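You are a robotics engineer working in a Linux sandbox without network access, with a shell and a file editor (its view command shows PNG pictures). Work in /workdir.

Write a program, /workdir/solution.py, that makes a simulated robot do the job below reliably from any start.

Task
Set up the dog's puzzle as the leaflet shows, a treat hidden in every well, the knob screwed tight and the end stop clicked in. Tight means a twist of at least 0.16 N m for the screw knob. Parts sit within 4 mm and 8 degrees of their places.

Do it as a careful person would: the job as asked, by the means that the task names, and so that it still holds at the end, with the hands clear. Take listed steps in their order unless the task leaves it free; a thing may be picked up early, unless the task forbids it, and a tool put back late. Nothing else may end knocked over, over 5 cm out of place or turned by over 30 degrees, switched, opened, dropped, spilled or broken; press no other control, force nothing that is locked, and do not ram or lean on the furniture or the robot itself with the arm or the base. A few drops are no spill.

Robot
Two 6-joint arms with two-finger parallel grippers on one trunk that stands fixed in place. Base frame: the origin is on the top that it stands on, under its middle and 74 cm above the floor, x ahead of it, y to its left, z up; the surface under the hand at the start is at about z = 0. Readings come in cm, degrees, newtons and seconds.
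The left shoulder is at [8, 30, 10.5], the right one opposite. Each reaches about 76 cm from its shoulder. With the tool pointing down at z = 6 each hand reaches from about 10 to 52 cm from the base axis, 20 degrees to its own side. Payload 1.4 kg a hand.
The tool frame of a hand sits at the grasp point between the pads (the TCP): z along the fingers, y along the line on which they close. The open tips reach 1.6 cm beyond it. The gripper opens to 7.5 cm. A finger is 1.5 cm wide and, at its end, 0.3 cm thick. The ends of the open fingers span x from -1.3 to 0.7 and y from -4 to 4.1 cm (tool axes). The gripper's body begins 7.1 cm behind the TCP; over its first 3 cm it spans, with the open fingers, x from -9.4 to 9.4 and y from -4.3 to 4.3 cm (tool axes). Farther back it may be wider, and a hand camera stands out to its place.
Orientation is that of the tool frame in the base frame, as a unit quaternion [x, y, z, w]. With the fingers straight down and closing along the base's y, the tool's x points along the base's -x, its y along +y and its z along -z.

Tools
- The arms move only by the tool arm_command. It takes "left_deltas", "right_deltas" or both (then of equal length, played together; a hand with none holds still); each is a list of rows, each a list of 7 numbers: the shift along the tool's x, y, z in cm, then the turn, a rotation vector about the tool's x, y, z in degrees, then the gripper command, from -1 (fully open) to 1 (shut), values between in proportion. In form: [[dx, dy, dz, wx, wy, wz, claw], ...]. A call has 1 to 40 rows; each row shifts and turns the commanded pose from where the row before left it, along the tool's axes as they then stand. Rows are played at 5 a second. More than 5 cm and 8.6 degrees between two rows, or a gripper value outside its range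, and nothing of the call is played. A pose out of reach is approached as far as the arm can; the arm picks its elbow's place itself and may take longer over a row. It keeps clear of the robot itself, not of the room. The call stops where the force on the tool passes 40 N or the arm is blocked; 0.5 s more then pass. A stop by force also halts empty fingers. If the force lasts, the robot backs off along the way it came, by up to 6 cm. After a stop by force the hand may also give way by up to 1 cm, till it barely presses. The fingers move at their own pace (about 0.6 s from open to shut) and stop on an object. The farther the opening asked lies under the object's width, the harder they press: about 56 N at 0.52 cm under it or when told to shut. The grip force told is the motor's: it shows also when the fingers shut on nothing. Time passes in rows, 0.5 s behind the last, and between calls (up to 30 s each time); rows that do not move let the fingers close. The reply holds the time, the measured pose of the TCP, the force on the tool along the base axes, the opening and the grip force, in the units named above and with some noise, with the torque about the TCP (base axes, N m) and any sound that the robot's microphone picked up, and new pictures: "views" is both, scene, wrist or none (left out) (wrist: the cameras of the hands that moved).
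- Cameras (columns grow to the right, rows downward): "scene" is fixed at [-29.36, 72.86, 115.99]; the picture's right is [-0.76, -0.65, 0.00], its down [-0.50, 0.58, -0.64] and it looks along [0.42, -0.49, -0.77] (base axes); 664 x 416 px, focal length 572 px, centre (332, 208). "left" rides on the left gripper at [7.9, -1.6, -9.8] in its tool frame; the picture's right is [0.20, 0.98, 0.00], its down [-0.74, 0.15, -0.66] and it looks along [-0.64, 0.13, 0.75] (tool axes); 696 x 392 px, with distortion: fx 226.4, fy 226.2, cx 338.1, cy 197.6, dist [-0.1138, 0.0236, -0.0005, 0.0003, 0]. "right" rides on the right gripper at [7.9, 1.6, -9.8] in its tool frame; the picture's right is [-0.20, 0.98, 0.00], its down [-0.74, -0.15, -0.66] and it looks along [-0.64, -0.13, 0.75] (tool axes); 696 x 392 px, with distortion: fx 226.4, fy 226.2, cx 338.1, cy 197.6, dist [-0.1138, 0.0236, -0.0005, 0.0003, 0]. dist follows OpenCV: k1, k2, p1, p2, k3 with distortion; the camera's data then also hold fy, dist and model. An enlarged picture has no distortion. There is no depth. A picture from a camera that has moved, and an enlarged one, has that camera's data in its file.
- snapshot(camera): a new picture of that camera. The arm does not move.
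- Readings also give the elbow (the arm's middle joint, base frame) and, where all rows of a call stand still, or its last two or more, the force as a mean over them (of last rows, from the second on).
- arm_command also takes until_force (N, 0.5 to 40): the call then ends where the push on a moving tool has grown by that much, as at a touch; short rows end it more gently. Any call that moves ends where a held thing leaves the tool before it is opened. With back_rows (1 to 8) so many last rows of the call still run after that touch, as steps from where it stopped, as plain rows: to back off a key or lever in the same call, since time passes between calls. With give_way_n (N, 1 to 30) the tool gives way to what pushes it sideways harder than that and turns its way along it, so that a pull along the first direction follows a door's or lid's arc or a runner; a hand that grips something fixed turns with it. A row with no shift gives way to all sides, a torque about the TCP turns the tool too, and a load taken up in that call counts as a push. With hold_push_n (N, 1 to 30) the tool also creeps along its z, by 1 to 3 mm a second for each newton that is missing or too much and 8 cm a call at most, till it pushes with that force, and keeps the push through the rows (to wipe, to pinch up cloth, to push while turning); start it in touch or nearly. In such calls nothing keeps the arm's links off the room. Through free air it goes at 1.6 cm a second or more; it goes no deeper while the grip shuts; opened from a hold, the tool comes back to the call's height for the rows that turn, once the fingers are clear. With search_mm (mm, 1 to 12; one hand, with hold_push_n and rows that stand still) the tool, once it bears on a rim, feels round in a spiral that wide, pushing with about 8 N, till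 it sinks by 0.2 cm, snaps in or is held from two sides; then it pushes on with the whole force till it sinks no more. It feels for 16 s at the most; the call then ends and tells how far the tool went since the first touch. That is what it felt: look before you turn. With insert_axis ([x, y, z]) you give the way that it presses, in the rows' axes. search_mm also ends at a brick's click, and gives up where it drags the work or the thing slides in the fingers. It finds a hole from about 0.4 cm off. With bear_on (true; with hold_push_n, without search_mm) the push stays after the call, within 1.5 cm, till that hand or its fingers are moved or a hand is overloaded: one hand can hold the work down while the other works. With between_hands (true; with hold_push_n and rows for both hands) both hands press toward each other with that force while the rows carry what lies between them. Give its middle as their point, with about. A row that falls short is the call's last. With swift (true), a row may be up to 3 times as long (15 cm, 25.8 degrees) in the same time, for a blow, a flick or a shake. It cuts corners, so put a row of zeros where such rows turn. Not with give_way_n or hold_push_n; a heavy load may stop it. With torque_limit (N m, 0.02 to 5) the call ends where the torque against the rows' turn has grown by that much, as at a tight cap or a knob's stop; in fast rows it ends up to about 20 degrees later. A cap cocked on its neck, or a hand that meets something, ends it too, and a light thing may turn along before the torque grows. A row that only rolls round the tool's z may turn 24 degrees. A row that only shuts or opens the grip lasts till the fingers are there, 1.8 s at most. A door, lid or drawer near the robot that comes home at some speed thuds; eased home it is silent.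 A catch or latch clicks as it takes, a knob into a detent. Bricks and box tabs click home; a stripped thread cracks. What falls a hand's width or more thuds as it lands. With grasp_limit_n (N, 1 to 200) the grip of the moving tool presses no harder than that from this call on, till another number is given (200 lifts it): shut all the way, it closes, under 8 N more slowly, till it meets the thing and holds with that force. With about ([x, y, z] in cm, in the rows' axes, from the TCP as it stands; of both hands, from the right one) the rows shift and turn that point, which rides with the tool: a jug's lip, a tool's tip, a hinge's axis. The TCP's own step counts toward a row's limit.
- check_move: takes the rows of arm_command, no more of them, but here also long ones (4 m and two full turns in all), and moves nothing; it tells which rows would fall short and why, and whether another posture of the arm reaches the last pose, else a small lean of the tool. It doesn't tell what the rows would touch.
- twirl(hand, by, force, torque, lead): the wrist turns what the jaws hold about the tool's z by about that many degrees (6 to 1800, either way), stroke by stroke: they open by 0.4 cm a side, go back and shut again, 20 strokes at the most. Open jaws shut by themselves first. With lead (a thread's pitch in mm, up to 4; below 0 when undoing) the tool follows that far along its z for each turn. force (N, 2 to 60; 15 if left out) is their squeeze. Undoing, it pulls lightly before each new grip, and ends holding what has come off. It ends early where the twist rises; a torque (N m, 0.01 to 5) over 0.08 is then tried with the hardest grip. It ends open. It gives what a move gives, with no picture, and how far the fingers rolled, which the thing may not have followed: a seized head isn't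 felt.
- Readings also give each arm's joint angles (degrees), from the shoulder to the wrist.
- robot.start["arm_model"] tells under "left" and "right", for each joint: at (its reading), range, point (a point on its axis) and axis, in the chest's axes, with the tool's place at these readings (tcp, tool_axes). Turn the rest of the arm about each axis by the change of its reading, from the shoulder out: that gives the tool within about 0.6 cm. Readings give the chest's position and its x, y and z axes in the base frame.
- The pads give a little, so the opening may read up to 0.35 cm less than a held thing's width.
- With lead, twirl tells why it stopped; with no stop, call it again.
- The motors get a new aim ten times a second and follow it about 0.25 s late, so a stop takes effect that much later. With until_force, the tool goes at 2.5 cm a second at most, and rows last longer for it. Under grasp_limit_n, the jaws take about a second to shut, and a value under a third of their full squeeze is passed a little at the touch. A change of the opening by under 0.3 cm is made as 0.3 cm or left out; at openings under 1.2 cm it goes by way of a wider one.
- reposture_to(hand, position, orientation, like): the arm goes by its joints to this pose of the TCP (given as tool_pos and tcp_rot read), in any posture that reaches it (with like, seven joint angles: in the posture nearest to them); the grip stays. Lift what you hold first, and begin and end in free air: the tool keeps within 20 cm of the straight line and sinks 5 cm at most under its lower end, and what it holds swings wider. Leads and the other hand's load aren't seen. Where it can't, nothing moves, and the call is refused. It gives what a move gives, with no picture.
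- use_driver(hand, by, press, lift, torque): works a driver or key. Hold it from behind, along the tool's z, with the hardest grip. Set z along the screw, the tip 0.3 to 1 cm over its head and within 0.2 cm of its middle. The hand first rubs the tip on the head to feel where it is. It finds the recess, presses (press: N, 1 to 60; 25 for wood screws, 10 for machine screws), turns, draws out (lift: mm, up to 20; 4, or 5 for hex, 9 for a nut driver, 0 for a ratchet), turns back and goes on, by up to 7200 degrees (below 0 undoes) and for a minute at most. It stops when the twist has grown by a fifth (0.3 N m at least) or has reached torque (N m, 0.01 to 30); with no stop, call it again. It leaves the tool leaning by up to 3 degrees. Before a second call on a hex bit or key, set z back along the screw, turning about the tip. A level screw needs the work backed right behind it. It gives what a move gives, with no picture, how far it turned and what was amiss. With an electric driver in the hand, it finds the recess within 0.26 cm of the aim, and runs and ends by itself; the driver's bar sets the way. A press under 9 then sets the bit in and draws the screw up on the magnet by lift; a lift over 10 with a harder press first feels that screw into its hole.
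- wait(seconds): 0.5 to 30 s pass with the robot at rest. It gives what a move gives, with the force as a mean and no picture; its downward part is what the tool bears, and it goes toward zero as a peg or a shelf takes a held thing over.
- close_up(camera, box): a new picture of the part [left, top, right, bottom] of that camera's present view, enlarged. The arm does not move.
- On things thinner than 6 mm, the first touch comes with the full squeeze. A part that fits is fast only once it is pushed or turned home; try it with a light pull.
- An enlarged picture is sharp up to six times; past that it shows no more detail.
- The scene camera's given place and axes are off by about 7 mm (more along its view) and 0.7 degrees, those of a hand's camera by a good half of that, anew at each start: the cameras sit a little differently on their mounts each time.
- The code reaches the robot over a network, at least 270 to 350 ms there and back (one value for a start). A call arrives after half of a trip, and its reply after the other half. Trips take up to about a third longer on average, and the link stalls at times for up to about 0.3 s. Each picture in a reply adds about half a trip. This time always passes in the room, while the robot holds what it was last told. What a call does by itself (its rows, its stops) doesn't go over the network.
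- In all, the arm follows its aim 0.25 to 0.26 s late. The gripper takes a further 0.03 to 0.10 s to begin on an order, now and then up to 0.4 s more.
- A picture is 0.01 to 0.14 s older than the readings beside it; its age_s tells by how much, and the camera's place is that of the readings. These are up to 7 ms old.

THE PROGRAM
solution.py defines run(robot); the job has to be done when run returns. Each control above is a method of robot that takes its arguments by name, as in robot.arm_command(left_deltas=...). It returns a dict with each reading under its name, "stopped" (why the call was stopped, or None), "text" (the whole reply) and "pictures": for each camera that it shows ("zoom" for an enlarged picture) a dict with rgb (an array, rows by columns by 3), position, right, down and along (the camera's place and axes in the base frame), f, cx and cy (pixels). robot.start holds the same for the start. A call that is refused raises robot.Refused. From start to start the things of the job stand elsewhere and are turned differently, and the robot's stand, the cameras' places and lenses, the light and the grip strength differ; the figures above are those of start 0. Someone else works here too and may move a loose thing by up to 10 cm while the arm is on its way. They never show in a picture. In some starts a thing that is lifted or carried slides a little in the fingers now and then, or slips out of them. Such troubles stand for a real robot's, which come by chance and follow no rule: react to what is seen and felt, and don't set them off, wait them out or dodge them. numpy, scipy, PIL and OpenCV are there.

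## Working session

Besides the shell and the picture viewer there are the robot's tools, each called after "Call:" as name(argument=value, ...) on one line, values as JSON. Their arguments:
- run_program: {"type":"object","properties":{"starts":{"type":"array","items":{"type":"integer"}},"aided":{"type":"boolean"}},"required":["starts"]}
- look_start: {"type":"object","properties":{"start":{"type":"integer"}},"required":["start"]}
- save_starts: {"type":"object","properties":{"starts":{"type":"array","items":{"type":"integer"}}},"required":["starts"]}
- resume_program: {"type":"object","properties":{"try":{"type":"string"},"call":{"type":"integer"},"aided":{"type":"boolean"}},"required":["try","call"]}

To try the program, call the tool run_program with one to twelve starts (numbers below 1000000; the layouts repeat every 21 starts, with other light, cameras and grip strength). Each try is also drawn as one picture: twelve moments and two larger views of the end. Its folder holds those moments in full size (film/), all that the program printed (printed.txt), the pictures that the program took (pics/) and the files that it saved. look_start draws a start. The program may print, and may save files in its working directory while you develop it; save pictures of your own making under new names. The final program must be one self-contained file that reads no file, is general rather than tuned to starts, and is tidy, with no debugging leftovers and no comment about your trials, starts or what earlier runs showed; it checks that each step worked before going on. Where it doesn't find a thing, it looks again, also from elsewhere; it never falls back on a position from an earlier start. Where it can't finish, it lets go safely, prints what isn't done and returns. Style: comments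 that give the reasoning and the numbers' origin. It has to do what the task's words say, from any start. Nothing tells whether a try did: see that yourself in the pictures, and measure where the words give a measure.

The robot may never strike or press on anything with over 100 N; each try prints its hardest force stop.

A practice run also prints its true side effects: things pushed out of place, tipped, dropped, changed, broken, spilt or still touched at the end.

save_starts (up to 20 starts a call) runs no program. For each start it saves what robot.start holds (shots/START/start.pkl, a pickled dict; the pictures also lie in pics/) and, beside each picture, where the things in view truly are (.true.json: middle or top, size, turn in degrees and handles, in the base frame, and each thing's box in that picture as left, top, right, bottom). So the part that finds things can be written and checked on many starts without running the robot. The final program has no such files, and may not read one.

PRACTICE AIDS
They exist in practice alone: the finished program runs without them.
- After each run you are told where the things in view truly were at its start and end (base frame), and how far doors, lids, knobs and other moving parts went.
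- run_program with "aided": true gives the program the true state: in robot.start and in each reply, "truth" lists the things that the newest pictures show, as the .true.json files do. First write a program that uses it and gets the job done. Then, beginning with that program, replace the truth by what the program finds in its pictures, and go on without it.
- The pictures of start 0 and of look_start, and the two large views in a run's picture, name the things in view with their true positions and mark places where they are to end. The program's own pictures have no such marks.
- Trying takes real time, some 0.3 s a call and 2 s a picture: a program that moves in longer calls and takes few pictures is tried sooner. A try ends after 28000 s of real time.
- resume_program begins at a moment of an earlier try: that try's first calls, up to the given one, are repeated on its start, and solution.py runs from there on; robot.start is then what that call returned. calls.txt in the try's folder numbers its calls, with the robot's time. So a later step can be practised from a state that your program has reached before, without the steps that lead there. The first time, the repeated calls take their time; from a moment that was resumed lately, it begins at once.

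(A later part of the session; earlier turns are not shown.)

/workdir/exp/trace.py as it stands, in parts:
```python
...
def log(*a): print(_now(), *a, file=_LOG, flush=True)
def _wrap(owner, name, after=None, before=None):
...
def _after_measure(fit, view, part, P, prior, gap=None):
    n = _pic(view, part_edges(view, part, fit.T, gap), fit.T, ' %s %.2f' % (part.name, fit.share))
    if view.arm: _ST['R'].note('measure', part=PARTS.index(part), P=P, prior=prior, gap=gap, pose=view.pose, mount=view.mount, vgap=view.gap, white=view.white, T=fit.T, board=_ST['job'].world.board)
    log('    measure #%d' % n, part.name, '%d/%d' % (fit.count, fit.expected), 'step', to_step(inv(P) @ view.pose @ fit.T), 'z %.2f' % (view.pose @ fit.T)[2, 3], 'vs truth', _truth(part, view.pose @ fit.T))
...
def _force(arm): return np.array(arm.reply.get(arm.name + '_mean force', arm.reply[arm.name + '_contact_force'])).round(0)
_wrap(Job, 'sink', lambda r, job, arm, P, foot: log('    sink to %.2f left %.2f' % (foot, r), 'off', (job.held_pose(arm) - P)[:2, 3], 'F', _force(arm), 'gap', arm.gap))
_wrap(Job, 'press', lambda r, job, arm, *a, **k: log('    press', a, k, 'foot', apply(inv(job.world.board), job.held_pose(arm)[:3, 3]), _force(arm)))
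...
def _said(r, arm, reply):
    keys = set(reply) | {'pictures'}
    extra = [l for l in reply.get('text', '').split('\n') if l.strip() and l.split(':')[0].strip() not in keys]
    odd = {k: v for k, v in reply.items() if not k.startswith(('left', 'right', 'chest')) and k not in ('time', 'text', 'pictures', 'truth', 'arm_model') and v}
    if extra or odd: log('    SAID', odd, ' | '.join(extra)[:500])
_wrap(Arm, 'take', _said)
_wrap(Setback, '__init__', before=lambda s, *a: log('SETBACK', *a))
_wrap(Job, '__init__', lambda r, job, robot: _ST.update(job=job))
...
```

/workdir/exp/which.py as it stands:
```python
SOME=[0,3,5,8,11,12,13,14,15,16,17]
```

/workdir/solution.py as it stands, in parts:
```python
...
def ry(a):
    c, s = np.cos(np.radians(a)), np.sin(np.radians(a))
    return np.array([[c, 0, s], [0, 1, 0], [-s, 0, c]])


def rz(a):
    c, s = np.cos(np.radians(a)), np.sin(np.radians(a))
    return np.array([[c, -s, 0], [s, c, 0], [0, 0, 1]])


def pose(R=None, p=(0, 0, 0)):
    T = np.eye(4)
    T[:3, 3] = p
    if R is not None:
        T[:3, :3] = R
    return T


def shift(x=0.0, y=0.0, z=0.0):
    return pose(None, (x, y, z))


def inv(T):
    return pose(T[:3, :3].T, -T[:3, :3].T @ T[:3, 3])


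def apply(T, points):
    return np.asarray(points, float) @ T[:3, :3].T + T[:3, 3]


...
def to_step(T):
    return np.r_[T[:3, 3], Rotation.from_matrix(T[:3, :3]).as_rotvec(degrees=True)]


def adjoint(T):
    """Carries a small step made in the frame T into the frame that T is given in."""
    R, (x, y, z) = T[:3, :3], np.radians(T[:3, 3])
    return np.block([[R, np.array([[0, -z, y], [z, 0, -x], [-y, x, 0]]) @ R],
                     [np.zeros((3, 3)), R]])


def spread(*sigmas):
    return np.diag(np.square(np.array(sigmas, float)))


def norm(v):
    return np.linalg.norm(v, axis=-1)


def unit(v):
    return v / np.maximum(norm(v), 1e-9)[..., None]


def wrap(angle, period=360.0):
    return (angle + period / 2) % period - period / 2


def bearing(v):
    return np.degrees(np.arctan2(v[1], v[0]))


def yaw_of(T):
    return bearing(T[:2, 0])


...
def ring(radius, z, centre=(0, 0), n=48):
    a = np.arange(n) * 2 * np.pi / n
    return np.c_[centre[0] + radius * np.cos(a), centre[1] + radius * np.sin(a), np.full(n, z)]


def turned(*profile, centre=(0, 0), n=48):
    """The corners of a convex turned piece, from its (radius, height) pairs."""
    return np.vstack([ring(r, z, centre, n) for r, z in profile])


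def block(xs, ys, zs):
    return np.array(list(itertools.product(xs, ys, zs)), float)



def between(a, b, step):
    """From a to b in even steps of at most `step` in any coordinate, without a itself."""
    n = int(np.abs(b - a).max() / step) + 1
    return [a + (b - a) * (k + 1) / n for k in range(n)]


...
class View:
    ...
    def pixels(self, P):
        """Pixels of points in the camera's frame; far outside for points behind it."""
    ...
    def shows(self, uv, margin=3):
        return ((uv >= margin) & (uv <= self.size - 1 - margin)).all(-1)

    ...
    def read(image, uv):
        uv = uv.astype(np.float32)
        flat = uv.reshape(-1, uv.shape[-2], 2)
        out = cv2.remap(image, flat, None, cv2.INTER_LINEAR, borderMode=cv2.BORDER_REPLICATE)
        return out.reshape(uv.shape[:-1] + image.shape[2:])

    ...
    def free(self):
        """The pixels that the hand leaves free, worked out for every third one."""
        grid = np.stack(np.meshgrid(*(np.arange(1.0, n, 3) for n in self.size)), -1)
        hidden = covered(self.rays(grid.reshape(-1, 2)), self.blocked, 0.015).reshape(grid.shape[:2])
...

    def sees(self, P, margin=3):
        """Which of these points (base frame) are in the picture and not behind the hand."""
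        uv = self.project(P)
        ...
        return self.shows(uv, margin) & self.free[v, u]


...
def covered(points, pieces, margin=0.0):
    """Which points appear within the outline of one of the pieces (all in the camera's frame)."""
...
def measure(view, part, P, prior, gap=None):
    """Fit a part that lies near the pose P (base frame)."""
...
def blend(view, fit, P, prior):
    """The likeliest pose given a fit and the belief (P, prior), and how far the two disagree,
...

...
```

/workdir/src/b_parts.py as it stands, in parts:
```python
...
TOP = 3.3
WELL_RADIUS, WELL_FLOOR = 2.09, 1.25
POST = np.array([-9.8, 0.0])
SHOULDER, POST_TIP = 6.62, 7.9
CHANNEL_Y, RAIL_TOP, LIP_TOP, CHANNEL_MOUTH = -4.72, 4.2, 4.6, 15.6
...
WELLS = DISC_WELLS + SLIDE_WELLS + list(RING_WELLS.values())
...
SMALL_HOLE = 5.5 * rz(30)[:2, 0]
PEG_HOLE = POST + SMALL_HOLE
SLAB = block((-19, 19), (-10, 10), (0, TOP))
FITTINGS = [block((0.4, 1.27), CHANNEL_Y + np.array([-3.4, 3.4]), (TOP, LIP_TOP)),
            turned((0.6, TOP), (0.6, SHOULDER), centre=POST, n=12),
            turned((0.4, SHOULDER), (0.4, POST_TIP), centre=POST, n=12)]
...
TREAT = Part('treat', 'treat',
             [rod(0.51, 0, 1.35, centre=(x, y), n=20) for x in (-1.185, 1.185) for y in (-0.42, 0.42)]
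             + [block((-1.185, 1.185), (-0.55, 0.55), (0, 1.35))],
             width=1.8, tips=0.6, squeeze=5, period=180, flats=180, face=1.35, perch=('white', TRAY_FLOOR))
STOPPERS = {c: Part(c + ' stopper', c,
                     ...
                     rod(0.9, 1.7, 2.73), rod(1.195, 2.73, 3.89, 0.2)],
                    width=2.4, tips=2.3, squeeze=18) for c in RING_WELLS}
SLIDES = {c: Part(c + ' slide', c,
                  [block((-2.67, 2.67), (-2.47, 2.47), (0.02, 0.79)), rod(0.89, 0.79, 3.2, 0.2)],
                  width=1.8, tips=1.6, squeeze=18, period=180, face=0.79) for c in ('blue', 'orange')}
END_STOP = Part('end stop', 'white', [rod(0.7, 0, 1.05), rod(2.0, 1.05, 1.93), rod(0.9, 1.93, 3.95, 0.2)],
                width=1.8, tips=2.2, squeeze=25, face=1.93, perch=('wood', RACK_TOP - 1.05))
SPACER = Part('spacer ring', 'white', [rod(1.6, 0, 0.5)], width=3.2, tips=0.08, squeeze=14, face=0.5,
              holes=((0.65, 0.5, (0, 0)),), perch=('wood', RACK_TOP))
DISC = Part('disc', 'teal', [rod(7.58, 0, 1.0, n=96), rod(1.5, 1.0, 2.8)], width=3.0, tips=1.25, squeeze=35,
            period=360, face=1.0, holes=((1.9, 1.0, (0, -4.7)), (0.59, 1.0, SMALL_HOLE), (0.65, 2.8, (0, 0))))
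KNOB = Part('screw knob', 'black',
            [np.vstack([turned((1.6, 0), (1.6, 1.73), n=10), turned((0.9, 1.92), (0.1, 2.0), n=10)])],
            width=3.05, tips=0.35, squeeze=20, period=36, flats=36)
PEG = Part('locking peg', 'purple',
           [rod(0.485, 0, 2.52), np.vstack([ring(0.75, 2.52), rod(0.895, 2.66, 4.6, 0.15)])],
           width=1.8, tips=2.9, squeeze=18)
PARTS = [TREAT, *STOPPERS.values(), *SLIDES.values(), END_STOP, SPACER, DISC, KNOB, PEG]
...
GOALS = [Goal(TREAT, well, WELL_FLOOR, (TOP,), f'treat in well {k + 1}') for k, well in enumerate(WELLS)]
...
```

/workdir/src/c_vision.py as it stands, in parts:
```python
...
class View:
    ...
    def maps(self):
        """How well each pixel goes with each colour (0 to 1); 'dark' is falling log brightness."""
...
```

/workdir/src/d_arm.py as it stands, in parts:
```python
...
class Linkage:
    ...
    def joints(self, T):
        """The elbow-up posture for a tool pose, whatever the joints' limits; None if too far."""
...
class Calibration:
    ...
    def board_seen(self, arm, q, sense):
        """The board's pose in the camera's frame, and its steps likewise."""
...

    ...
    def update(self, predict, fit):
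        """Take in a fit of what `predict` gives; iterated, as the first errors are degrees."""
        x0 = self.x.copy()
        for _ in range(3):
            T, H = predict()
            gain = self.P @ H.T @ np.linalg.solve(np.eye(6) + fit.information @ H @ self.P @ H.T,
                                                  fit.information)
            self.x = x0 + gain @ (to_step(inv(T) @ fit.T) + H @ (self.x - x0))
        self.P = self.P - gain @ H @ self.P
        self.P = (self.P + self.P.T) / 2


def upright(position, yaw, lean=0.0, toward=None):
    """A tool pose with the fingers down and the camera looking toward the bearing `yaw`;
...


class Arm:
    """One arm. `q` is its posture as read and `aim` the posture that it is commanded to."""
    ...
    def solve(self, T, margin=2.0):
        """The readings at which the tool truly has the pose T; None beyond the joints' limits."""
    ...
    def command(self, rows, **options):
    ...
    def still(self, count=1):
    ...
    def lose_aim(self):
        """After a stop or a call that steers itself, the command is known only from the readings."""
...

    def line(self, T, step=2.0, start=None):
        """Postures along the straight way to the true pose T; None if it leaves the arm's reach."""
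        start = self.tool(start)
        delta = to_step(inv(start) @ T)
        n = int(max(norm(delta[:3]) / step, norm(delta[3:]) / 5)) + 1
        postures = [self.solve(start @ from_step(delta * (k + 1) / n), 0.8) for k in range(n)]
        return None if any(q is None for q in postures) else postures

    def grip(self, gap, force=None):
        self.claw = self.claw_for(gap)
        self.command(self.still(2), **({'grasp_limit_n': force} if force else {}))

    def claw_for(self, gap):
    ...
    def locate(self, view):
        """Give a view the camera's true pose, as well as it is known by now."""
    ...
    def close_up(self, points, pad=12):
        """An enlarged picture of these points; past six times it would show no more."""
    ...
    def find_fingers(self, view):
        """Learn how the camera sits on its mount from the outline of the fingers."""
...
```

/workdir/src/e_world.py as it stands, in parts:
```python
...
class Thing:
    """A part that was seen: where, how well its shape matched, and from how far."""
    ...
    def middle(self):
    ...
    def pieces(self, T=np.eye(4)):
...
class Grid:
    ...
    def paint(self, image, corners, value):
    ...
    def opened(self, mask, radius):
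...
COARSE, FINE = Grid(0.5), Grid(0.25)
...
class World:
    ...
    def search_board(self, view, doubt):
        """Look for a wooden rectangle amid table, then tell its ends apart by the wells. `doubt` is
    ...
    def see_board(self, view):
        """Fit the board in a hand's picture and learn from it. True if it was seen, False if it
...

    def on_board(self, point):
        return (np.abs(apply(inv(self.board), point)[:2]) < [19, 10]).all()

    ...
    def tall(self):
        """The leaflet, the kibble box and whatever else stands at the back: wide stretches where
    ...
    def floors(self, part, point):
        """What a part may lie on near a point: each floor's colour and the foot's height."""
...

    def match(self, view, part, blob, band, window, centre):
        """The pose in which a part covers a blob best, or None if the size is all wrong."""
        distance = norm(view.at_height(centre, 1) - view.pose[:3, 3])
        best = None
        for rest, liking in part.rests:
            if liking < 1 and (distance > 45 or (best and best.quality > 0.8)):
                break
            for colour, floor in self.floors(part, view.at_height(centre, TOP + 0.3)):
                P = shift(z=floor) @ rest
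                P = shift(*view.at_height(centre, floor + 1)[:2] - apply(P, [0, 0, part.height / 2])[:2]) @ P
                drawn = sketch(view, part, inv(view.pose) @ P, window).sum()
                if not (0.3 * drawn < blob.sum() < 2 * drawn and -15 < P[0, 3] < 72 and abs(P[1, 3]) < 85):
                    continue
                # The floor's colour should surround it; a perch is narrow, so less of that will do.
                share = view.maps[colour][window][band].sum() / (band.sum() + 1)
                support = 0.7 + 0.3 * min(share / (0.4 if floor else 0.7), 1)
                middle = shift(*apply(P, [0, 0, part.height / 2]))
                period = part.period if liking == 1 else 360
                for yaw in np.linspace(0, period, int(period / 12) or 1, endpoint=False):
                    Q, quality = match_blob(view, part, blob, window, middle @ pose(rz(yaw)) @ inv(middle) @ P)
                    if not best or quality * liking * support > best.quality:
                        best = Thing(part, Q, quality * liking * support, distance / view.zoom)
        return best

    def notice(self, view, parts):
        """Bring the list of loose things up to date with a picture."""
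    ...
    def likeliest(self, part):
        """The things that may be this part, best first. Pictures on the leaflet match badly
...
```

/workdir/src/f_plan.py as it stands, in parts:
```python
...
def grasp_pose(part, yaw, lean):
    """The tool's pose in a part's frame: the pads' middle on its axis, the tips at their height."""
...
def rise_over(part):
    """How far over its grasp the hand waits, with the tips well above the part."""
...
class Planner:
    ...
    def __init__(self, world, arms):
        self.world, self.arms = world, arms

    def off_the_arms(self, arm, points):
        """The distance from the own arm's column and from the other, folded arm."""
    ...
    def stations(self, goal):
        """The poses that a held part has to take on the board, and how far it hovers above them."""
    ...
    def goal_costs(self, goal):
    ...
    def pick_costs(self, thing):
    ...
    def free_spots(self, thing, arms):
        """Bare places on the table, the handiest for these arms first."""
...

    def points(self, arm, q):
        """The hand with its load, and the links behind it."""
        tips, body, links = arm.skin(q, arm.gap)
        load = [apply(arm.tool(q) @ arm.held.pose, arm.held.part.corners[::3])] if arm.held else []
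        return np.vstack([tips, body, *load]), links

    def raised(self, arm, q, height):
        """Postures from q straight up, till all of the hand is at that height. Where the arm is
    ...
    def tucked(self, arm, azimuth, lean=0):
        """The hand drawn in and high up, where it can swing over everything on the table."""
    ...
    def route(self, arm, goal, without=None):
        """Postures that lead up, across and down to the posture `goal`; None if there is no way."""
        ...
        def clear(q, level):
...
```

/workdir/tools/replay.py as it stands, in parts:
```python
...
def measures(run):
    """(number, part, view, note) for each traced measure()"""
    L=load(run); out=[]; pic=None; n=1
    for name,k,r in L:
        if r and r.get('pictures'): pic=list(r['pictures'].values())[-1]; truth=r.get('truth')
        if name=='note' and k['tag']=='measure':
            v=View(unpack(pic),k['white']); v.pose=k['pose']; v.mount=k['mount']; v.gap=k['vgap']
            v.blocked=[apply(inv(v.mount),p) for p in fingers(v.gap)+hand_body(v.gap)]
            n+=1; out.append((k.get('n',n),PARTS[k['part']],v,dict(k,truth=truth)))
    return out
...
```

```bash
cd /workdir && cp -r src /tmp/src_ctx3 && python3 - <<'E'
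p='src/b_parts.py'; s=open(p).read()
s=s.replace("tips=0.6, squeeze=5,","tips=0.6, squeeze=4,")
s=s.replace("tips=2.3, squeeze=18)","tips=2.3, squeeze=35)").replace("tips=1.6, squeeze=18,","tips=1.3, squeeze=35,")
s=s.replace("tips=2.2, squeeze=25,","tips=2.2, squeeze=45,").replace("tips=0.08, squeeze=14,","tips=0.08, squeeze=25,")
s=s.replace("tips=2.9, squeeze=18)","tips=2.9, squeeze=35)")
s=s.replace("SHOULDER, POST_TIP = 6.62, 7.9","SHOULDER, POST_TIP, PITCH = 6.62, 7.9, 0.125")
open(p,'w').write(s)

p='src/d_arm.py'; s=open(p).read()
s=s.replace('''        self.command(self.still(2), **({'grasp_limit_n': force} if force else {}))
''','''        for _ in range(3):
            if not self.command(self.still(2), **({'grasp_limit_n': force} if force else {}))[0]['stopped']:
                break
            self.lose_aim()   # a stop halts the fingers too
''')
s=s.replace('''    def line(self, T, step=2.0, start=None):
        """Postures along the straight way to the true pose T; None if it leaves the arm's reach."""
        start = self.tool(start)
''','''    def line(self, T, step=2.0):
        """Postures along the straight way to the true pose T; None if it leaves the arm's reach."""
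        start = self.tool()
''')
open(p,'w').write(s)

p='src/e_world.py'; s=open(p).read()
s=s.replace('''    def on_board(self, point):''','''    def sunk(self, view, points):
        """Which points the camera would have to look through the board's wood to see."""
        points, eye = (apply(inv(self.board), p) for p in (points, view.pose[:3, 3]))
        ray = points[:, None] + unit(eye - points)[:, None] * np.arange(0.2, 4, 0.1)[:, None]
        solid = (ray[..., 2] < TOP) & (norm(ray[..., None, :2] - WELLS).min(-1) > WELL_RADIUS - 0.08)
        for piece in FITTINGS:
            solid |= ((ray > piece.min(0) - 0.05) & (ray < piece.max(0) + 0.05)).all(-1)
        return solid.any(1)

    def on_board(self, point):''')
open(p,'w').write(s)

p='src/f_plan.py'; s=open(p).read()
s=s.replace('''    def points(self, arm, q):''','''    def viewpoint(self, spot):
        """The arm and posture for a look at a spot from above; None if there is none."""
        heights, best = self.world.heights(), (np.inf, None)
        for arm, short, lean, roll in itertools.product(self.arms, (2, 7, 12, -5), (0, 20), (0, -60, 60)):
            yaw = bearing(spot - arm.link.base[:2]) + roll
            T = upright([*spot - short * rz(yaw)[:2, 0], 12], yaw, lean)
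            cost = self.cost(arm, T, arm.gap, heights, 1) + abs(short - 2) / 2 + (arm is not self.active)
            best = min(best, (cost, (arm, arm.solve(T))), key=lambda pair: pair[0])
        return best[1]

    def points(self, arm, q):''')
s=s.replace('''        self.world, self.arms = world, arms
''','''        self.world, self.arms = world, arms
        self.active = arms[0]   # the other one is folded away
''')
open(p,'w').write(s)
E
cat > src/g_job.py <<'E'


# ---------------------------------------------------------------------------
# The job: look round, then fetch, fit and check each part in the leaflet's order.
# ---------------------------------------------------------------------------

class Setback(Exception):
    """A step went wrong in a way that a fresh look and another try may put right."""


class Job:
    def __init__(self, robot):
        self.robot = robot
        self.world = World()
        self.arms = [Arm(robot, name, self.world.calibration) for name in ('left', 'right')]
        self.planner = Planner(self.world, self.arms)
        self.done = {}     # each finished goal's thing
        self.hint = None   # where the part at hand was last known to be

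    # Moving

    def follow(self, arm, postures, **options):
        if postures is None:
            raise Setback('there is no way for the arm')
        stopped = arm.follow(postures, **options)
        if arm.held:
            self.hint = arm.tool()[:2, 3]
        if stopped:
            raise Setback(stopped)

    def go(self, arm, q, **options):
        """Travel to a posture, with the other arm out of the way."""
        self.park(self.arms[arm is self.arms[0]])
        self.planner.active = arm
        self.follow(arm, None if q is None else self.planner.route(arm, q), **options)

    def park(self, arm):
        q = self.planner.tucked(arm, -90 * arm.link.sign)
        if np.abs(arm.q - q).max() > 5:
            self.follow(arm, self.planner.route(arm, q))

    def align(self, arm, T, within):
        """Go straight to a tool pose, and correct what the joints' friction leaves."""
        for _ in range(4):
            self.follow(arm, arm.line(T))
            if norm((arm.tool() - T)[:2, 3]) < within:
                break

    def rise(self, arm, height):
        """Go straight up till all of the hand and its load are at this height."""
        self.follow(arm, self.planner.raised(arm, arm.q, height)[1:], rest=2)

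    # Looking round

    def wanted(self):
        return list({goal.part for goal in GOALS if goal not in self.done})

    def sweep(self, arm):
        """Pictures all round the arm's foot and farther out, with the hand drawn in and high."""
        views = []
        stances = [(azimuth, 26, 15, 25) for azimuth in (0, 45, 90)]
        stances += [(azimuth, 20, 11, -8) for azimuth in (100, 45, -5, -50)] + [(-45, 26, 15, 25)]
        for azimuth, reach, height, lean in stances:
            azimuth *= -arm.link.sign
            T = upright(arm.link.base * [1, 1, 0] + rz(azimuth) @ [reach, 0, height], azimuth, lean)
            self.follow(arm, between(arm.q, arm.link.joints(T), 6), rest=2, views='wrist')
            views.append(arm.view(arm.reply['pictures'][arm.name]))
        self.follow(arm, between(arm.q, self.planner.tucked(arm, -90 * arm.link.sign), 6))
        return views

    def look_round(self):
        world = self.world
        views = [view for arm in self.arms for view in self.sweep(arm)]
        views.sort(key=lambda view: -(view.maps['wood'][:250] * view.free[:250]).sum())
        if not any(world.search_board(view, 2.0) for view in views):
            raise Setback("the board isn't to be seen")
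        views.sort(key=lambda view: -view.sees(apply(world.board, world.FEATURES.point)).sum())
        for view in views:
            world.see_board(view.arm.locate(view))
        for view in views:
            world.notice(view.arm.locate(view), self.wanted())

    def calibrate(self, arm):
        """Look at the board from the postures at which the arm's errors are least known."""
        world, calibration = self.world, self.world.calibration
        heights, features, postures = world.heights(), apply(world.board, world.FEATURES.point[::4]), []
        for x, y, roll, lean in itertools.product(range(-30, 31, 6), (-6, 4), (-70, 0, 70), (0, 20)):
            spot = apply(world.board, [x, y, 12.5])
            T = upright(spot, bearing(spot - arm.link.base) + roll, lean)
            if self.planner.cost(arm, T, arm.gap, heights, 1) < 4:
                seen = apply(inv(T @ arm.mount), features)
                if (arm.lens.shows(arm.lens.pixels(seen)) & ~covered(seen, arm.lens.blocked)).mean() > 0.35:
                    postures.append(arm.solve(T))

        def doubt(q):
            H = calibration.board_seen(arm, q, arm.sense)[1]
            return np.linalg.slogdet(H @ calibration.P @ H.T + spread(0.03, 0.03, 0.03, 0.1, 0.1, 0.1))[1]

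        for _ in range(min(4, len(postures))):
            q = postures.pop(int(np.argmax([doubt(q) for q in postures])))
            self.go(arm, q, rest=2)
            self.look(arm)

    def look(self, arm):
        """A picture from where the hand is, for the board's place and the loose parts'."""
        view = arm.view()
        if self.world.see_board(view) is False and self.world.search_board(view, 0.5):
            self.world.see_board(view)
        if not arm.held:
            self.world.notice(view, self.wanted())
        return view

    def begin(self):
        for arm in self.arms:
            arm.lens.blocked = arm.view(self.robot.start['pictures'][arm.name]).blocked
            arm.find_fingers(arm.view(self.robot.start['pictures'][arm.name]))
        self.look_round()
        for arm in self.arms:
            self.calibrate(arm)

    def search(self, part):
        """The things that are surely this part. Until there is one, a hand looks from close by:
        where the part last was, where something like it or its perch showed, then everywhere."""
        world, visited = self.world, []
        while True:
            things = world.likeliest(part)
            sure = [thing for thing in things if thing.quality > (0.6 if thing.distance < 30 else 0.72)]
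            if sure:
                return sure
            spots = ([] if self.hint is None else [self.hint]) + [thing.middle[:2] for thing in things]
            spots += world.perches(part)
            raster = block(range(4, 50, 14), range(-56, 57, 16), [0])[:, :2]
            spots += sorted(raster, key=lambda spot: norm(spot - (spots + [[30, 0]])[0]))
            spot = next((spot for spot in spots if all(norm(spot - old) > 4 for old in visited)), None)
            if spot is None:
                raise Setback("it isn't to be seen")
            visited.append(spot)
            stance = self.planner.viewpoint(spot)
            if stance:
                self.go(*stance, rest=2)
                self.look(stance[0])

    # Fetching

    def examine(self, arm, thing):
        """Measure a loose thing from just above it."""
        world, part = self.world, thing.part
        self.look(arm)
        near = [other for other in world.likeliest(part) if norm(other.middle - thing.middle) < 1 + part.radius]
        if not near:
            raise Setback("it isn't where it was")
        thing = near[0]
        view = arm.close_up(apply(thing.pose, part.corners))
        prior = spread(0.3, 0.3, 0.5, 0.3, 0.3, 10 if part.period else 0.1)
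        turns = (0, 90) if part in SLIDES.values() else (0,)
        fit = max((measure(view, part, thing.pose @ pose(rz(turn)), prior) for turn in turns), key=lambda f: f.share)
        if fit.share < 0.6 or fit.count < 20:
            world.loose.remove(thing)
            raise Setback("it isn't what it seemed")
        P = view.pose @ fit.T
        floor = min((z for _, z in world.floors(part, P[:3, 3])), key=lambda z: abs(z - P[2, 3]))
        P = blend(view, fit, pose(rz(yaw_of(P)), [*P[:2, 3], floor]), spread(1, 1, 0.08, 0.01, 0.01, 10))[0]
        thing.pose, thing.quality, thing.distance = P, 1.0, 0.0
        return thing

    def fetch(self, goal):
        """Take up the part for a goal. Returns the plan by which it was taken."""
        part, planner = goal.part, self.planner
        things, placing = self.search(part), planner.goal_costs(goal)
        thing = things[0]
        if part is TREAT:
            thing = min(things, key=lambda thing: min((planner.pick_costs(thing) + placing).min(), 50)
                        - 10 * thing.quality)
        for looks in range(5):
            self.hint = thing.middle[:2]
            plan = planner.plan(thing, placing)
            if plan.cost == np.inf:
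                thing.quality, thing.distance = 0.55, 99   # worth another look
                raise Setback('no hand can take it to its place')
            arm, T = plan.arm, thing.pose @ plan.grasp
            above = shift(z=rise_over(part)) @ T
            step = to_step(inv(arm.tool()) @ above)
            if looks and norm(step[:3]) < 1.5 and norm(step[3:]) < 15:
                break
            arm.claw = arm.claw_for(part.opening)
            self.go(arm, arm.solve(above if looks else shift(z=0.8) @ above), rest=2)
            thing = self.examine(arm, thing)
        else:
            raise Setback("it won't stay put")
        self.grasp(arm, thing, plan.grasp)
        self.follow(arm, arm.line(above, 1.0))
        return plan

    def grasp(self, arm, thing, grasp):
        part, T = thing.part, thing.pose @ grasp
        self.align(arm, shift(z=rise_over(part) - 1.2) @ T, 0.12)
        self.follow(arm, arm.line(T, 0.7))
        arm.grip(0, part.squeeze)
        if thing in self.world.loose:
            self.world.loose.remove(thing)
        if abs(arm.gap - part.width) > 0.45:
            raise Setback("it isn't between the fingers")
        # The pads have turned it to their flats and drawn it to their middle.
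        H = inv(arm.tool()) @ thing.pose
        if part.flats:
            H = H @ pose(rz(yaw_of(inv(H) @ inv(grasp))))
        arm.held = Thing(part, shift(y=-H[1, 3]) @ H)

    # Holding

    def held_pose(self, arm):
        return arm.tool() @ arm.held.pose

    def tool_for(self, arm, P, foot):
        """The tool's pose that puts the held part over the pose P with its foot at this height."""
        return shift(z=foot - P[2, 3]) @ P @ inv(arm.held.pose)

    def check_hold(self, arm, place):
        """Measure how the part lies in the fingers, and the board round its place, in one close-up."""
        part, now = arm.held.part, self.held_pose(arm)
        around = apply(self.world.board @ place, ring(max(part.radius, 3.5), 0))
        view = arm.close_up(np.vstack([apply(now, part.corners), around]))
        self.world.see_board(view)
        tool = view.pose @ inv(view.mount)
        now = tool @ arm.held.pose
        # Between the pads it can only slide along them and swing about the closing line.
        A = adjoint(inv(arm.held.pose) @ shift(z=0.9))
        twist = spread(0, 0, 0, 0, 0, 2 if part.period else 0.1)
        firm = A @ spread(0.1, 0.04, 0.08, 0.3, 0.5, 0.3) @ A.T + twist
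        slipped = A @ spread(0.4, 0.05, 0.4, 0.5, 7, 0.5) @ A.T + twist
        fit = measure(view, part, now, slipped, arm.gap)
        if fit.share < 0.5 or fit.count < 15:
            raise Setback("it doesn't show in the fingers")
        likely, surprise = blend(view, fit, now, firm)
        arm.held.pose = inv(tool) @ (likely if surprise < 16 else blend(view, fit, now, slipped)[0])
        return view

    def release(self, arm):
        """Let go and draw the fingers clear; the thing as it was left."""
        thing = Thing(arm.held.part, self.held_pose(arm))
        arm.grip(arm.gap + (0.5 if thing.part is TREAT else 1.0))
        arm.held = None
        self.rise(arm, max(thing.pose[2, 3] + thing.part.height + 1.5, 6))
        return thing

    def set_down(self, arm, P):
        self.go(arm, arm.solve(self.tool_for(arm, P, 1.5)), rest=2)
        self.check_hold(arm, inv(self.world.board) @ P)
        self.align(arm, self.tool_for(arm, P, 0.8), 0.3)
        self.sink(arm, P, -0.1)
        self.world.loose.append(self.release(arm))

    def sink(self, arm, P, foot):
        """Lower the held part over the pose P toward a height; the height that its foot reaches."""
        self.follow(arm, arm.line(self.tool_for(arm, P, foot), 0.35), free=False)
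        return self.held_pose(arm)[2, 3]

    def press(self, arm, force, rows=5, **options):
        down = [float(v) for v in -arm.tool()[2, :3]]
        reply, _ = arm.command(arm.still(rows), hold_push_n=force, insert_axis=down, **options)
        arm.lose_aim()
        return reply

    # Fitting

    def turn_for(self, arm, goal):
        """Of the turns at which the held part looks the same, the handiest for its goal."""
        part, heights = goal.part, self.world.heights()
        poses, rise = self.planner.stations(goal)
        turns = [pose(rz(yaw)) for yaw in np.arange(0, 360, part.period or 12)]
        costs = [max(self.planner.cost(arm, P @ turn @ inv(arm.held.pose), part.width + 0.8, heights, rise)
                     for P in poses) for turn in turns]
        if min(costs) == np.inf:
            raise Setback("this grasp can't reach its place")
        return turns[int(np.argmin(costs))]

    def pass_rim(self, arm, P, rim, floor):
        """Get the held part's foot past a rim, feeling round for the hole if it catches."""
        self.align(arm, self.tool_for(arm, P, rim + 0.35), 0.04)
        depth = min(0.7, rim - floor + 0.1)
        if self.sink(arm, P, rim - depth) > rim - depth / 2 and arm.held.part not in SLIDES.values():
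            self.press(arm, 6, search_mm=4)
        return self.held_pose(arm)[2, 3] < rim - depth / 2

    def small_hole(self, arm, views):
        """Where the disc's small hole is in the board's frame: the disc may have turned."""
        disc = next(thing for thing in self.world.placed if thing.part is DISC)
        for view, turn in zip(views, (15, 1.5)):
            view.blocked = view.blocked + arm.held.pieces(inv(view.mount))
            P, prior = self.world.board @ disc.pose, spread(0.05, 0.05, 0.05, 0.2, 0.2, turn)
            fit = measure(view, DISC, P, prior)
            if fit.share > 0.5:
                disc.pose = inv(self.world.board) @ blend(view, fit, P, prior)[0]
        return apply(disc.pose, [*SMALL_HOLE, 0])[:2]

    def enter(self, arm, goal, turn):
        """Bring the held part past all its rims. Returns its pose there."""
        world, part = self.world, goal.part
        hover = LIP_TOP + 1 if part is TREAT else goal.rims[0] + 1.5
        entry = goal.entry @ turn
        self.go(arm, arm.solve(self.tool_for(arm, world.board @ entry, hover)), rest=2)
        # A slide that catches on a rail is tried to either side by the channel's play.
        for aside in (0, 0.12, -0.12, 0.24, -0.24) if part in SLIDES.values() else (0, 0, 0):
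            views = [self.look(arm), self.check_hold(arm, entry)]
            first = shift(*self.small_hole(arm, views) - PEG_HOLE) if part is PEG else shift(y=aside)
            P = world.board @ first @ entry
            for rim in goal.rims:
                if part is PEG and rim == TOP:
                    # In the disc's hole, it turns the disc along with it.
                    self.sink(arm, P, TOP + 0.4)
                    P = world.board @ entry
                if not self.pass_rim(arm, P, rim, goal.foot):
                    break
            else:
                # Half of what the hole has pushed it aside is taken over, so that it doesn't bind.
                return shift(*(self.held_pose(arm) - P)[:2, 3] / 2) @ P
            self.follow(arm, arm.line(shift(z=hover - self.held_pose(arm)[2, 3]) @ arm.tool(), 1.0), rest=2)
        raise Setback("it won't go in")

    def push_home(self, arm, goal, turn):
        """Run a slide along the channel, up to the closed end or to the slide before it."""
        # Let go for a moment, it lies flat, as it must to pass under the lips.
        arm.grip(arm.gap + 0.6)
        arm.grip(0, 10)
        here = inv(self.world.board) @ self.held_pose(arm)
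        arm.held.pose = inv(arm.tool()) @ self.world.board @ pose(here[:3, :3], [*here[:2, 3], TOP])
        for x in between(here[:1, 3], goal.spot[:1] - 0.25, 1.5):
            P = self.world.board @ pose(here[:3, :3], [x[0], here[1, 3], TOP])
            self.follow(arm, arm.line(self.tool_for(arm, P, TOP - 0.05), 0.5), free=False)
            # The board would be dragged along by about 15 N, which is 0.8 cm of the arm's give.
            if apply(inv(self.world.board), self.held_pose(arm)[:3, 3])[0] > x[0] + 0.45:
                break

    def click_in(self, arm, P):
        self.sink(arm, P, END_STOP_FOOT - 0.1)
        self.press(arm, 30, rows=10)

    def screw(self, arm, P):
        """Turn the knob down its thread stroke by stroke, until it resists."""
        heights, foot = self.world.heights(), self.sink(arm, P, POST_TIP - 0.7)
        grasp = grasp_pose(KNOB, yaw_of(inv(arm.held.pose) @ pose(ry(180))), 0)

        def tool(turn, foot):
            return shift(z=foot - P[2, 3]) @ P @ pose(rz(turn)) @ grasp

        def last_flat(way):
            turn = 0
            while abs(turn) < 216 and self.planner.cost(arm, tool(turn + way, SHOULDER), 4, heights, 2) < np.inf:
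                turn += way
            return turn

        back, end, turn = last_flat(36), last_flat(-36), 0
        total = 0
        while total < 4300:
            stopped = False
            arc = np.arange(turn - 4, end - 1, -4)
            postures = [arm.solve(tool(a, max(foot + (a - turn) / 360 * PITCH - 0.08, SHOULDER)), 1) for a in arc]
            if postures:
                stopped = arm.follow(postures, free=False, torque_limit=0.25)
            reached = turn + wrap(yaw_of(inv(P) @ arm.tool() @ inv(grasp)) - (turn + end) / 2) - (turn - end) / 2
            total += turn - reached
            foot = max(foot + (reached - turn) / 360 * PITCH, SHOULDER)
            self.trace_stroke(arm, stopped, total, foot)
            if stopped and turn - reached < 30 and turn == back:
                return
            arm.grip(KNOB.width + 1.0)
            turn = reached + 36 * ((back - reached + 2) // 36)
            back = turn
            self.follow(arm, [arm.solve(tool(a[0], foot + 0.05), 1)
                              for a in between(np.array([reached]), np.array([turn]), 7)])
            self.align(arm, tool(turn, foot), 0.06)
            arm.grip(0, 15)
        raise Setback("it doesn't get tight")

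    def trace_stroke(self, *a):
        pass

    def fit(self, arm, goal):
        part, turn = goal.part, self.turn_for(arm, goal)
        P = self.enter(arm, goal, turn)
        if part is END_STOP:
            self.click_in(arm, P)
        elif part is KNOB:
            self.screw(arm, P)
        else:
            # Deeper in a well, the fingers would meet its rim; a treat drops the last 0.45 cm.
            self.sink(arm, P, goal.foot + (0.45 if part is TREAT else -0.1))
        if part in SLIDES.values():
            self.push_home(arm, goal, turn)
        self.release(arm)
        self.inspect(arm, goal, turn)

    def inspect(self, arm, goal, turn):
        """See that the part that was just let go sits in its place."""
        world, part = self.world, goal.part
        thing = Thing(part, goal.pose @ turn)
        world.placed.append(thing)
        self.look(arm)
        view = arm.close_up(apply(world.board @ thing.pose, np.vstack([part.corners, ring(3.5, 0)])))
        world.see_board(view)
        view.sunk = partial(world.sunk, view)
        P = world.board @ thing.pose
        fit = measure(view, part, P, spread(0.3, 0.3, 0.3, 2, 2, 8 if part.period else 0.1))
        self.done[goal] = thing
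        return fit

    def recover(self):
        """After a setback: put down what is still held, and get the hands clear."""
        arm = self.planner.active
        if arm.held and abs(arm.gap - arm.held.part.width) < 0.45:
            self.rise(arm, 5.8)
            spot = next(self.planner.free_spots(Thing(arm.held.part, self.held_pose(arm)), [arm]))
            self.set_down(arm, pose(rz(yaw_of(self.held_pose(arm))), spot))
        else:
            arm.held = None
            arm.grip(max(arm.gap, 2.5) + 0.5)
            self.rise(arm, 6)

    def finish(self, goal):
        self.hint = None
        for _ in range(7):
            try:
                plan = self.fetch(goal)
                if plan.halfway is None:
                    return self.fit(plan.arm, goal)
                self.set_down(plan.arm, plan.halfway)
            except Setback:
                self.recover()


def run(robot):
    job = Job(robot)
    job.begin()
    for goal in GOALS:
        job.finish(goal)
    for arm in job.arms:
        job.park(arm)
E
python3 - <<'E'
p='/workdir/src/g_job.py'; s=open(p).read()
s=s.replace("self.sink(arm, P, END_STOP_FOOT - 0.1)","self.sink(arm, P, TOP - 1.15)")
open(p,'w').write(s)
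p='/workdir/src/e_world.py'; s=open(p).read()
s=s.replace('''    def match(self, view''','''    def perches(self, part):
        """The middles of the things off the board that have the colour of a part's perch."""
        if not part.perch:
            return []
        mask = (self.cover[part.perch[0]] & ~self.bare & ~self.tall()).astype(np.uint8)
        COARSE.paint(mask, apply(self.board, SLAB * 1.15), 0)
        _, _, boxes, centres = cv2.connectedComponentsWithStats(COARSE.opened(mask, 0.5))
        return [COARSE.LOW + COARSE.cell * centres[k, ::-1] for k in 1 + np.argsort(-boxes[1:, 4])[:3]]

    def match(self, view''')
open(p,'w').write(s)
p='/workdir/exp/trace.py'; s=open(p).read()
s=s.replace("""and l.split(':')[0].strip() not in keys]""","""and l.split(':')[0].strip() not in keys and not l.startswith('stops so')]""")
s=s.replace("'truth', 'arm_model') and v}","'truth', 'arm_model', 'stops so far') and v}")
s=s.replace("""log('    sink to %.2f left %.2f' % (foot, r)""","""log('    sink to %.2f got %.2f' % (foot, r)""")
s=s.replace("_wrap(Setback,","""_wrap(Job, 'trace_stroke', lambda r, job, arm, stopped, total, foot: log('    stroke total %.0f foot %.2f' % (total, foot), 'tool', apply(inv(job.world.board), arm.tool()[:3, 3]), 'lag %.1f' % (arm.aim[5] - arm.q[5]), 'T', arm.reply[arm.name + '_torque'], 'F', _force(arm), 'gap', arm.gap, stopped))
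_wrap(Planner, 'viewpoint', lambda r, pl, spot: log('  viewpoint', spot, r and r[0].name))
_wrap(Job, 'recover', before=lambda job: log('  recover', job.planner.active.name, job.planner.active.gap, job.planner.active.held and job.planner.active.held.part.name))
_wrap(Setback,""")
s=s.replace("T=fit.T, board=","T=fit.T, n=n, sunk=bool(view.sunk), board=")
open(p,'w').write(s)
p='/workdir/tools/replay.py'; s=open(p).read()
s=s.replace("            n+=1; out","""            if k.get('sunk'): v.sunk=partial(World.sunk,types.SimpleNamespace(board=k['board']),v)
            n+=1; out""")
open(p,'w').write(s)
E
cat > exp/some.py <<'E'
def _run(robot):
    job = Job(robot); job.begin()
    for goal in [GOALS[i] for i in SOME]:
        try: job.finish(goal)
        except Setback: pass
    for arm in job.arms: job.park(arm)
E
echo "SOME=[0,8,9,11,12,13,14,15,16,17]" > exp/which.py; tools/build.sh exp/trace.py exp/some.py exp/which.py; python3 -m pyflakes solution.py 2>/dev/null | head
```

```text
(no output)
```

Call:
run_program(starts=[0,1,2], aided=true)

```text
start 0: the program ran to its end; ended at 1853 s after 718 calls; force stops 0; side effects: none; picture: runs/011_start0/film.png
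truly, at the start (base frame, cm): dog puzzle board middle [29.1, 3.5, 3.9], turned -89.0 degrees; bone shaped treat middle [30.9, -21.6, 1.1], turned -15.0 degrees; bone shaped treat middle [29.8, -26.4, 1.1], turned -9.0 degrees; bone shaped treat middle [28.7, -31.1, 1.1], turned -17.0 degrees; bone shaped treat middle [27.6, -35.9, 1.1], turned -21.0 degrees; bone shaped treat middle [36.2, -22.8, 1.1], turned -5.0 degrees; bone shaped treat middle [35.1, -27.6, 1.1], turned -12.0 degrees; bone shaped treat middle [33.9, -32.4, 1.1], turned -11.0 degrees; bone shaped treat middle [32.8, -37.1, 1.1], turned -12.0 degrees; red stopper middle [4.3, -10.3, 2.0], turned 16.0 degrees; green stopper middle [42.9, -47.4, 2.0], turned -100.0 degrees; yellow stopper middle [45.5, -32.0, 2.0], turned -9.0 degrees; blue slide middle [54.2, 30.8, 1.6], turned 80.0 degrees; orange slide middle [46.7, 46.1, 1.6], turned 177.0 degrees; spacer ring middle [46.4, -4.9, 2.3], turned -92.0 degrees; puzzle disc middle [22.9, 34.9, 1.4], turned 143.0 degrees
truly, at the end (base frame, cm): dog puzzle board middle [29.2, 3.5, 3.9], turned -90.0 degrees; bone shaped treat middle [30.9, -21.6, 1.1], turned -15.0 degrees; bone shaped treat middle [28.7, -31.1, 1.1], turned -17.0 degrees; bone shaped treat middle [27.6, -35.9, 1.1], turned -21.0 degrees; bone shaped treat middle [36.2, -22.8, 1.1], turned -5.0 degrees; bone shaped treat middle [35.1, -27.6, 1.1], turned -12.0 degrees; bone shaped treat middle [33.9, -32.4, 1.1], turned -11.0 degrees; bone shaped treat middle [32.8, -37.1, 1.1], turned -12.0 degrees; red stopper middle [34.4, 0.5, 4.7], turned 23.0 degrees; green stopper middle [34.5, -5.9, 4.7], turned 103.0 degrees; yellow stopper middle [45.5, -32.0, 2.0], turned -9.0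 degrees; blue slide middle [24.5, -6.7, 4.9], turned -89.0 degrees; orange slide middle [24.7, -13.8, 4.9], turned 90.0 degrees; puzzle disc middle [29.0, 13.3, 5.2], turned -89.0 degrees; locking peg middle [31.9, 8.6, 4.5], turned 105.0 degrees; screw knob middle [29.1, 13.3, 7.7], turned -72.0 degrees

start 1: the program ran to its end; ended at 1245 s after 502 calls; force stops 6, the hardest at 42 N; side effects: none; picture: runs/011_start1/film.png
truly, at the start (base frame, cm): dog puzzle board middle [23.2, 19.7, 3.9], turned -92.0 degrees; bone shaped treat middle [15.7, -6.0, 1.1], turned -2.0 degrees; bone shaped treat middle [15.7, -10.9, 1.1], turned 3.0 degrees; bone shaped treat middle [15.6, -15.8, 1.1], turned -5.0 degrees; bone shaped treat middle [15.6, -20.7, 1.1], turned -8.0 degrees; bone shaped treat middle [21.1, -6.0, 1.1], turned 8.0 degrees; bone shaped treat middle [21.1, -10.9, 1.1], turned 1.0 degrees; bone shaped treat middle [21.0, -15.8, 1.1], turned 2.0 degrees; bone shaped treat middle [21.0, -20.7, 1.1], turned 1.0 degrees; red stopper middle [33.1, -16.7, 2.0], turned 157.0 degrees; green stopper middle [2.9, 13.7, 2.0], turned 126.0 degrees; yellow stopper middle [28.3, -34.0, 2.0], turned -153.0 degrees; blue slide middle [28.2, 51.1, 1.6], turned -164.0 degrees; orange slide middle [37.6, 44.8, 1.6], turned -14.0 degrees; spacer ring middle [39.8, 24.7, 2.3], turned -100.0 degrees; puzzle disc middle [13.3, 55.5, 1.4], turned -160.0 degrees
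truly, at the end (base frame, cm): dog puzzle board middle [23.2, 19.7, 3.9], turned -92.0 degrees; bone shaped treat middle [15.7, -6.0, 1.1], turned -2.0 degrees; bone shaped treat middle [15.7, -10.9, 1.1], turned 3.0 degrees; bone shaped treat middle [15.6, -15.8, 1.1], turned -5.0 degrees; bone shaped treat middle [15.6, -20.7, 1.1], turned -8.0 degrees; bone shaped treat middle [21.1, -6.0, 1.1], turned 8.0 degrees; bone shaped treat middle [21.0, -15.8, 1.1], turned 2.0 degrees; bone shaped treat middle [21.0, -20.7, 1.1], turned 1.0 degrees; red stopper middle [28.4, 16.7, 5.1], turned -170.0 degrees; green stopper middle [28.1, 10.3, 4.7], turned 121.0 degrees; yellow stopper middle [21.4, -36.6, 2.0], turned -152.0 degrees; blue slide middle [18.4, 15.9, 4.9], turned 88.0 degrees; orange slide middle [18.2, 5.8, 4.9], turned -92.0 degrees; puzzle disc middle [23.5, 29.6, 5.2], turned -92.0 degrees; locking peg middle [26.0, 24.7, 4.5], turned -54.0 degrees; screw knob middle [23.5, 29.5, 7.7], turned -36.0 degrees

start 2: the program ran to its end; ended at 1006 s after 413 calls; force stops 0; side effects: none; picture: runs/011_start2/film.png
truly, at the start (base frame, cm): dog puzzle board middle [28.5, 25.0, 3.9], turned -90.0 degrees; bone shaped treat middle [22.6, -4.5, 1.1], turned -2.0 degrees; bone shaped treat middle [22.5, -9.4, 1.1], turned 3.0 degrees; bone shaped treat middle [22.5, -14.3, 1.1], turned -4.0 degrees; bone shaped treat middle [22.5, -19.2, 1.1], turned -8.0 degrees; bone shaped treat middle [28.0, -4.6, 1.1], turned 8.0 degrees; bone shaped treat middle [27.9, -9.5, 1.1], turned 1.0 degrees; bone shaped treat middle [27.9, -14.4, 1.1], turned 2.0 degrees; bone shaped treat middle [27.9, -19.3, 1.1], turned 1.0 degrees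; red stopper middle [11.6, -9.7, 2.0], turned -171.0 degrees; green stopper middle [44.9, 6.3, 2.0], turned -157.0 degrees; yellow stopper middle [44.8, -27.1, 2.0], turned -55.0 degrees; blue slide middle [26.2, 62.7, 1.6], turned 72.0 degrees; orange slide middle [37.3, 58.7, 1.6], turned -34.0 degrees; spacer ring middle [45.9, 16.4, 2.3], turned -77.0 degrees; puzzle disc middle [11.4, 57.1, 1.4], turned 111.0 degrees
truly, at the end (base frame, cm): dog puzzle board middle [28.5, 25.0, 3.9], turned -90.0 degrees; bone shaped treat middle [22.5, -14.3, 1.1], turned -4.0 degrees; bone shaped treat middle [22.5, -19.2, 1.1], turned -8.0 degrees; bone shaped treat middle [28.0, -4.6, 1.1], turned 8.0 degrees; bone shaped treat middle [27.9, -9.5, 1.1], turned 1.0 degrees; bone shaped treat middle [27.9, -14.4, 1.1], turned 2.0 degrees; bone shaped treat middle [27.9, -19.3, 1.1], turned 1.0 degrees; red stopper middle [33.8, 22.0, 4.7], turned -88.0 degrees; green stopper middle [33.7, 15.7, 4.7], turned -163.0 degrees; yellow stopper middle [44.8, -27.1, 2.0], turned -55.0 degrees; blue slide middle [23.9, 21.0, 4.9], turned -90.0 degrees; orange slide middle [23.9, 15.6, 4.9], turned -90.0 degrees; puzzle disc middle [28.5, 34.8, 5.2], turned -90.0 degrees; locking peg middle [31.3, 30.0, 4.5], turned -3.0 degrees; screw knob middle [28.5, 34.8, 7.7], turned -71.0 degrees; end stop middle [23.8, 10.8, 4.2], turned 102.0 degrees
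```

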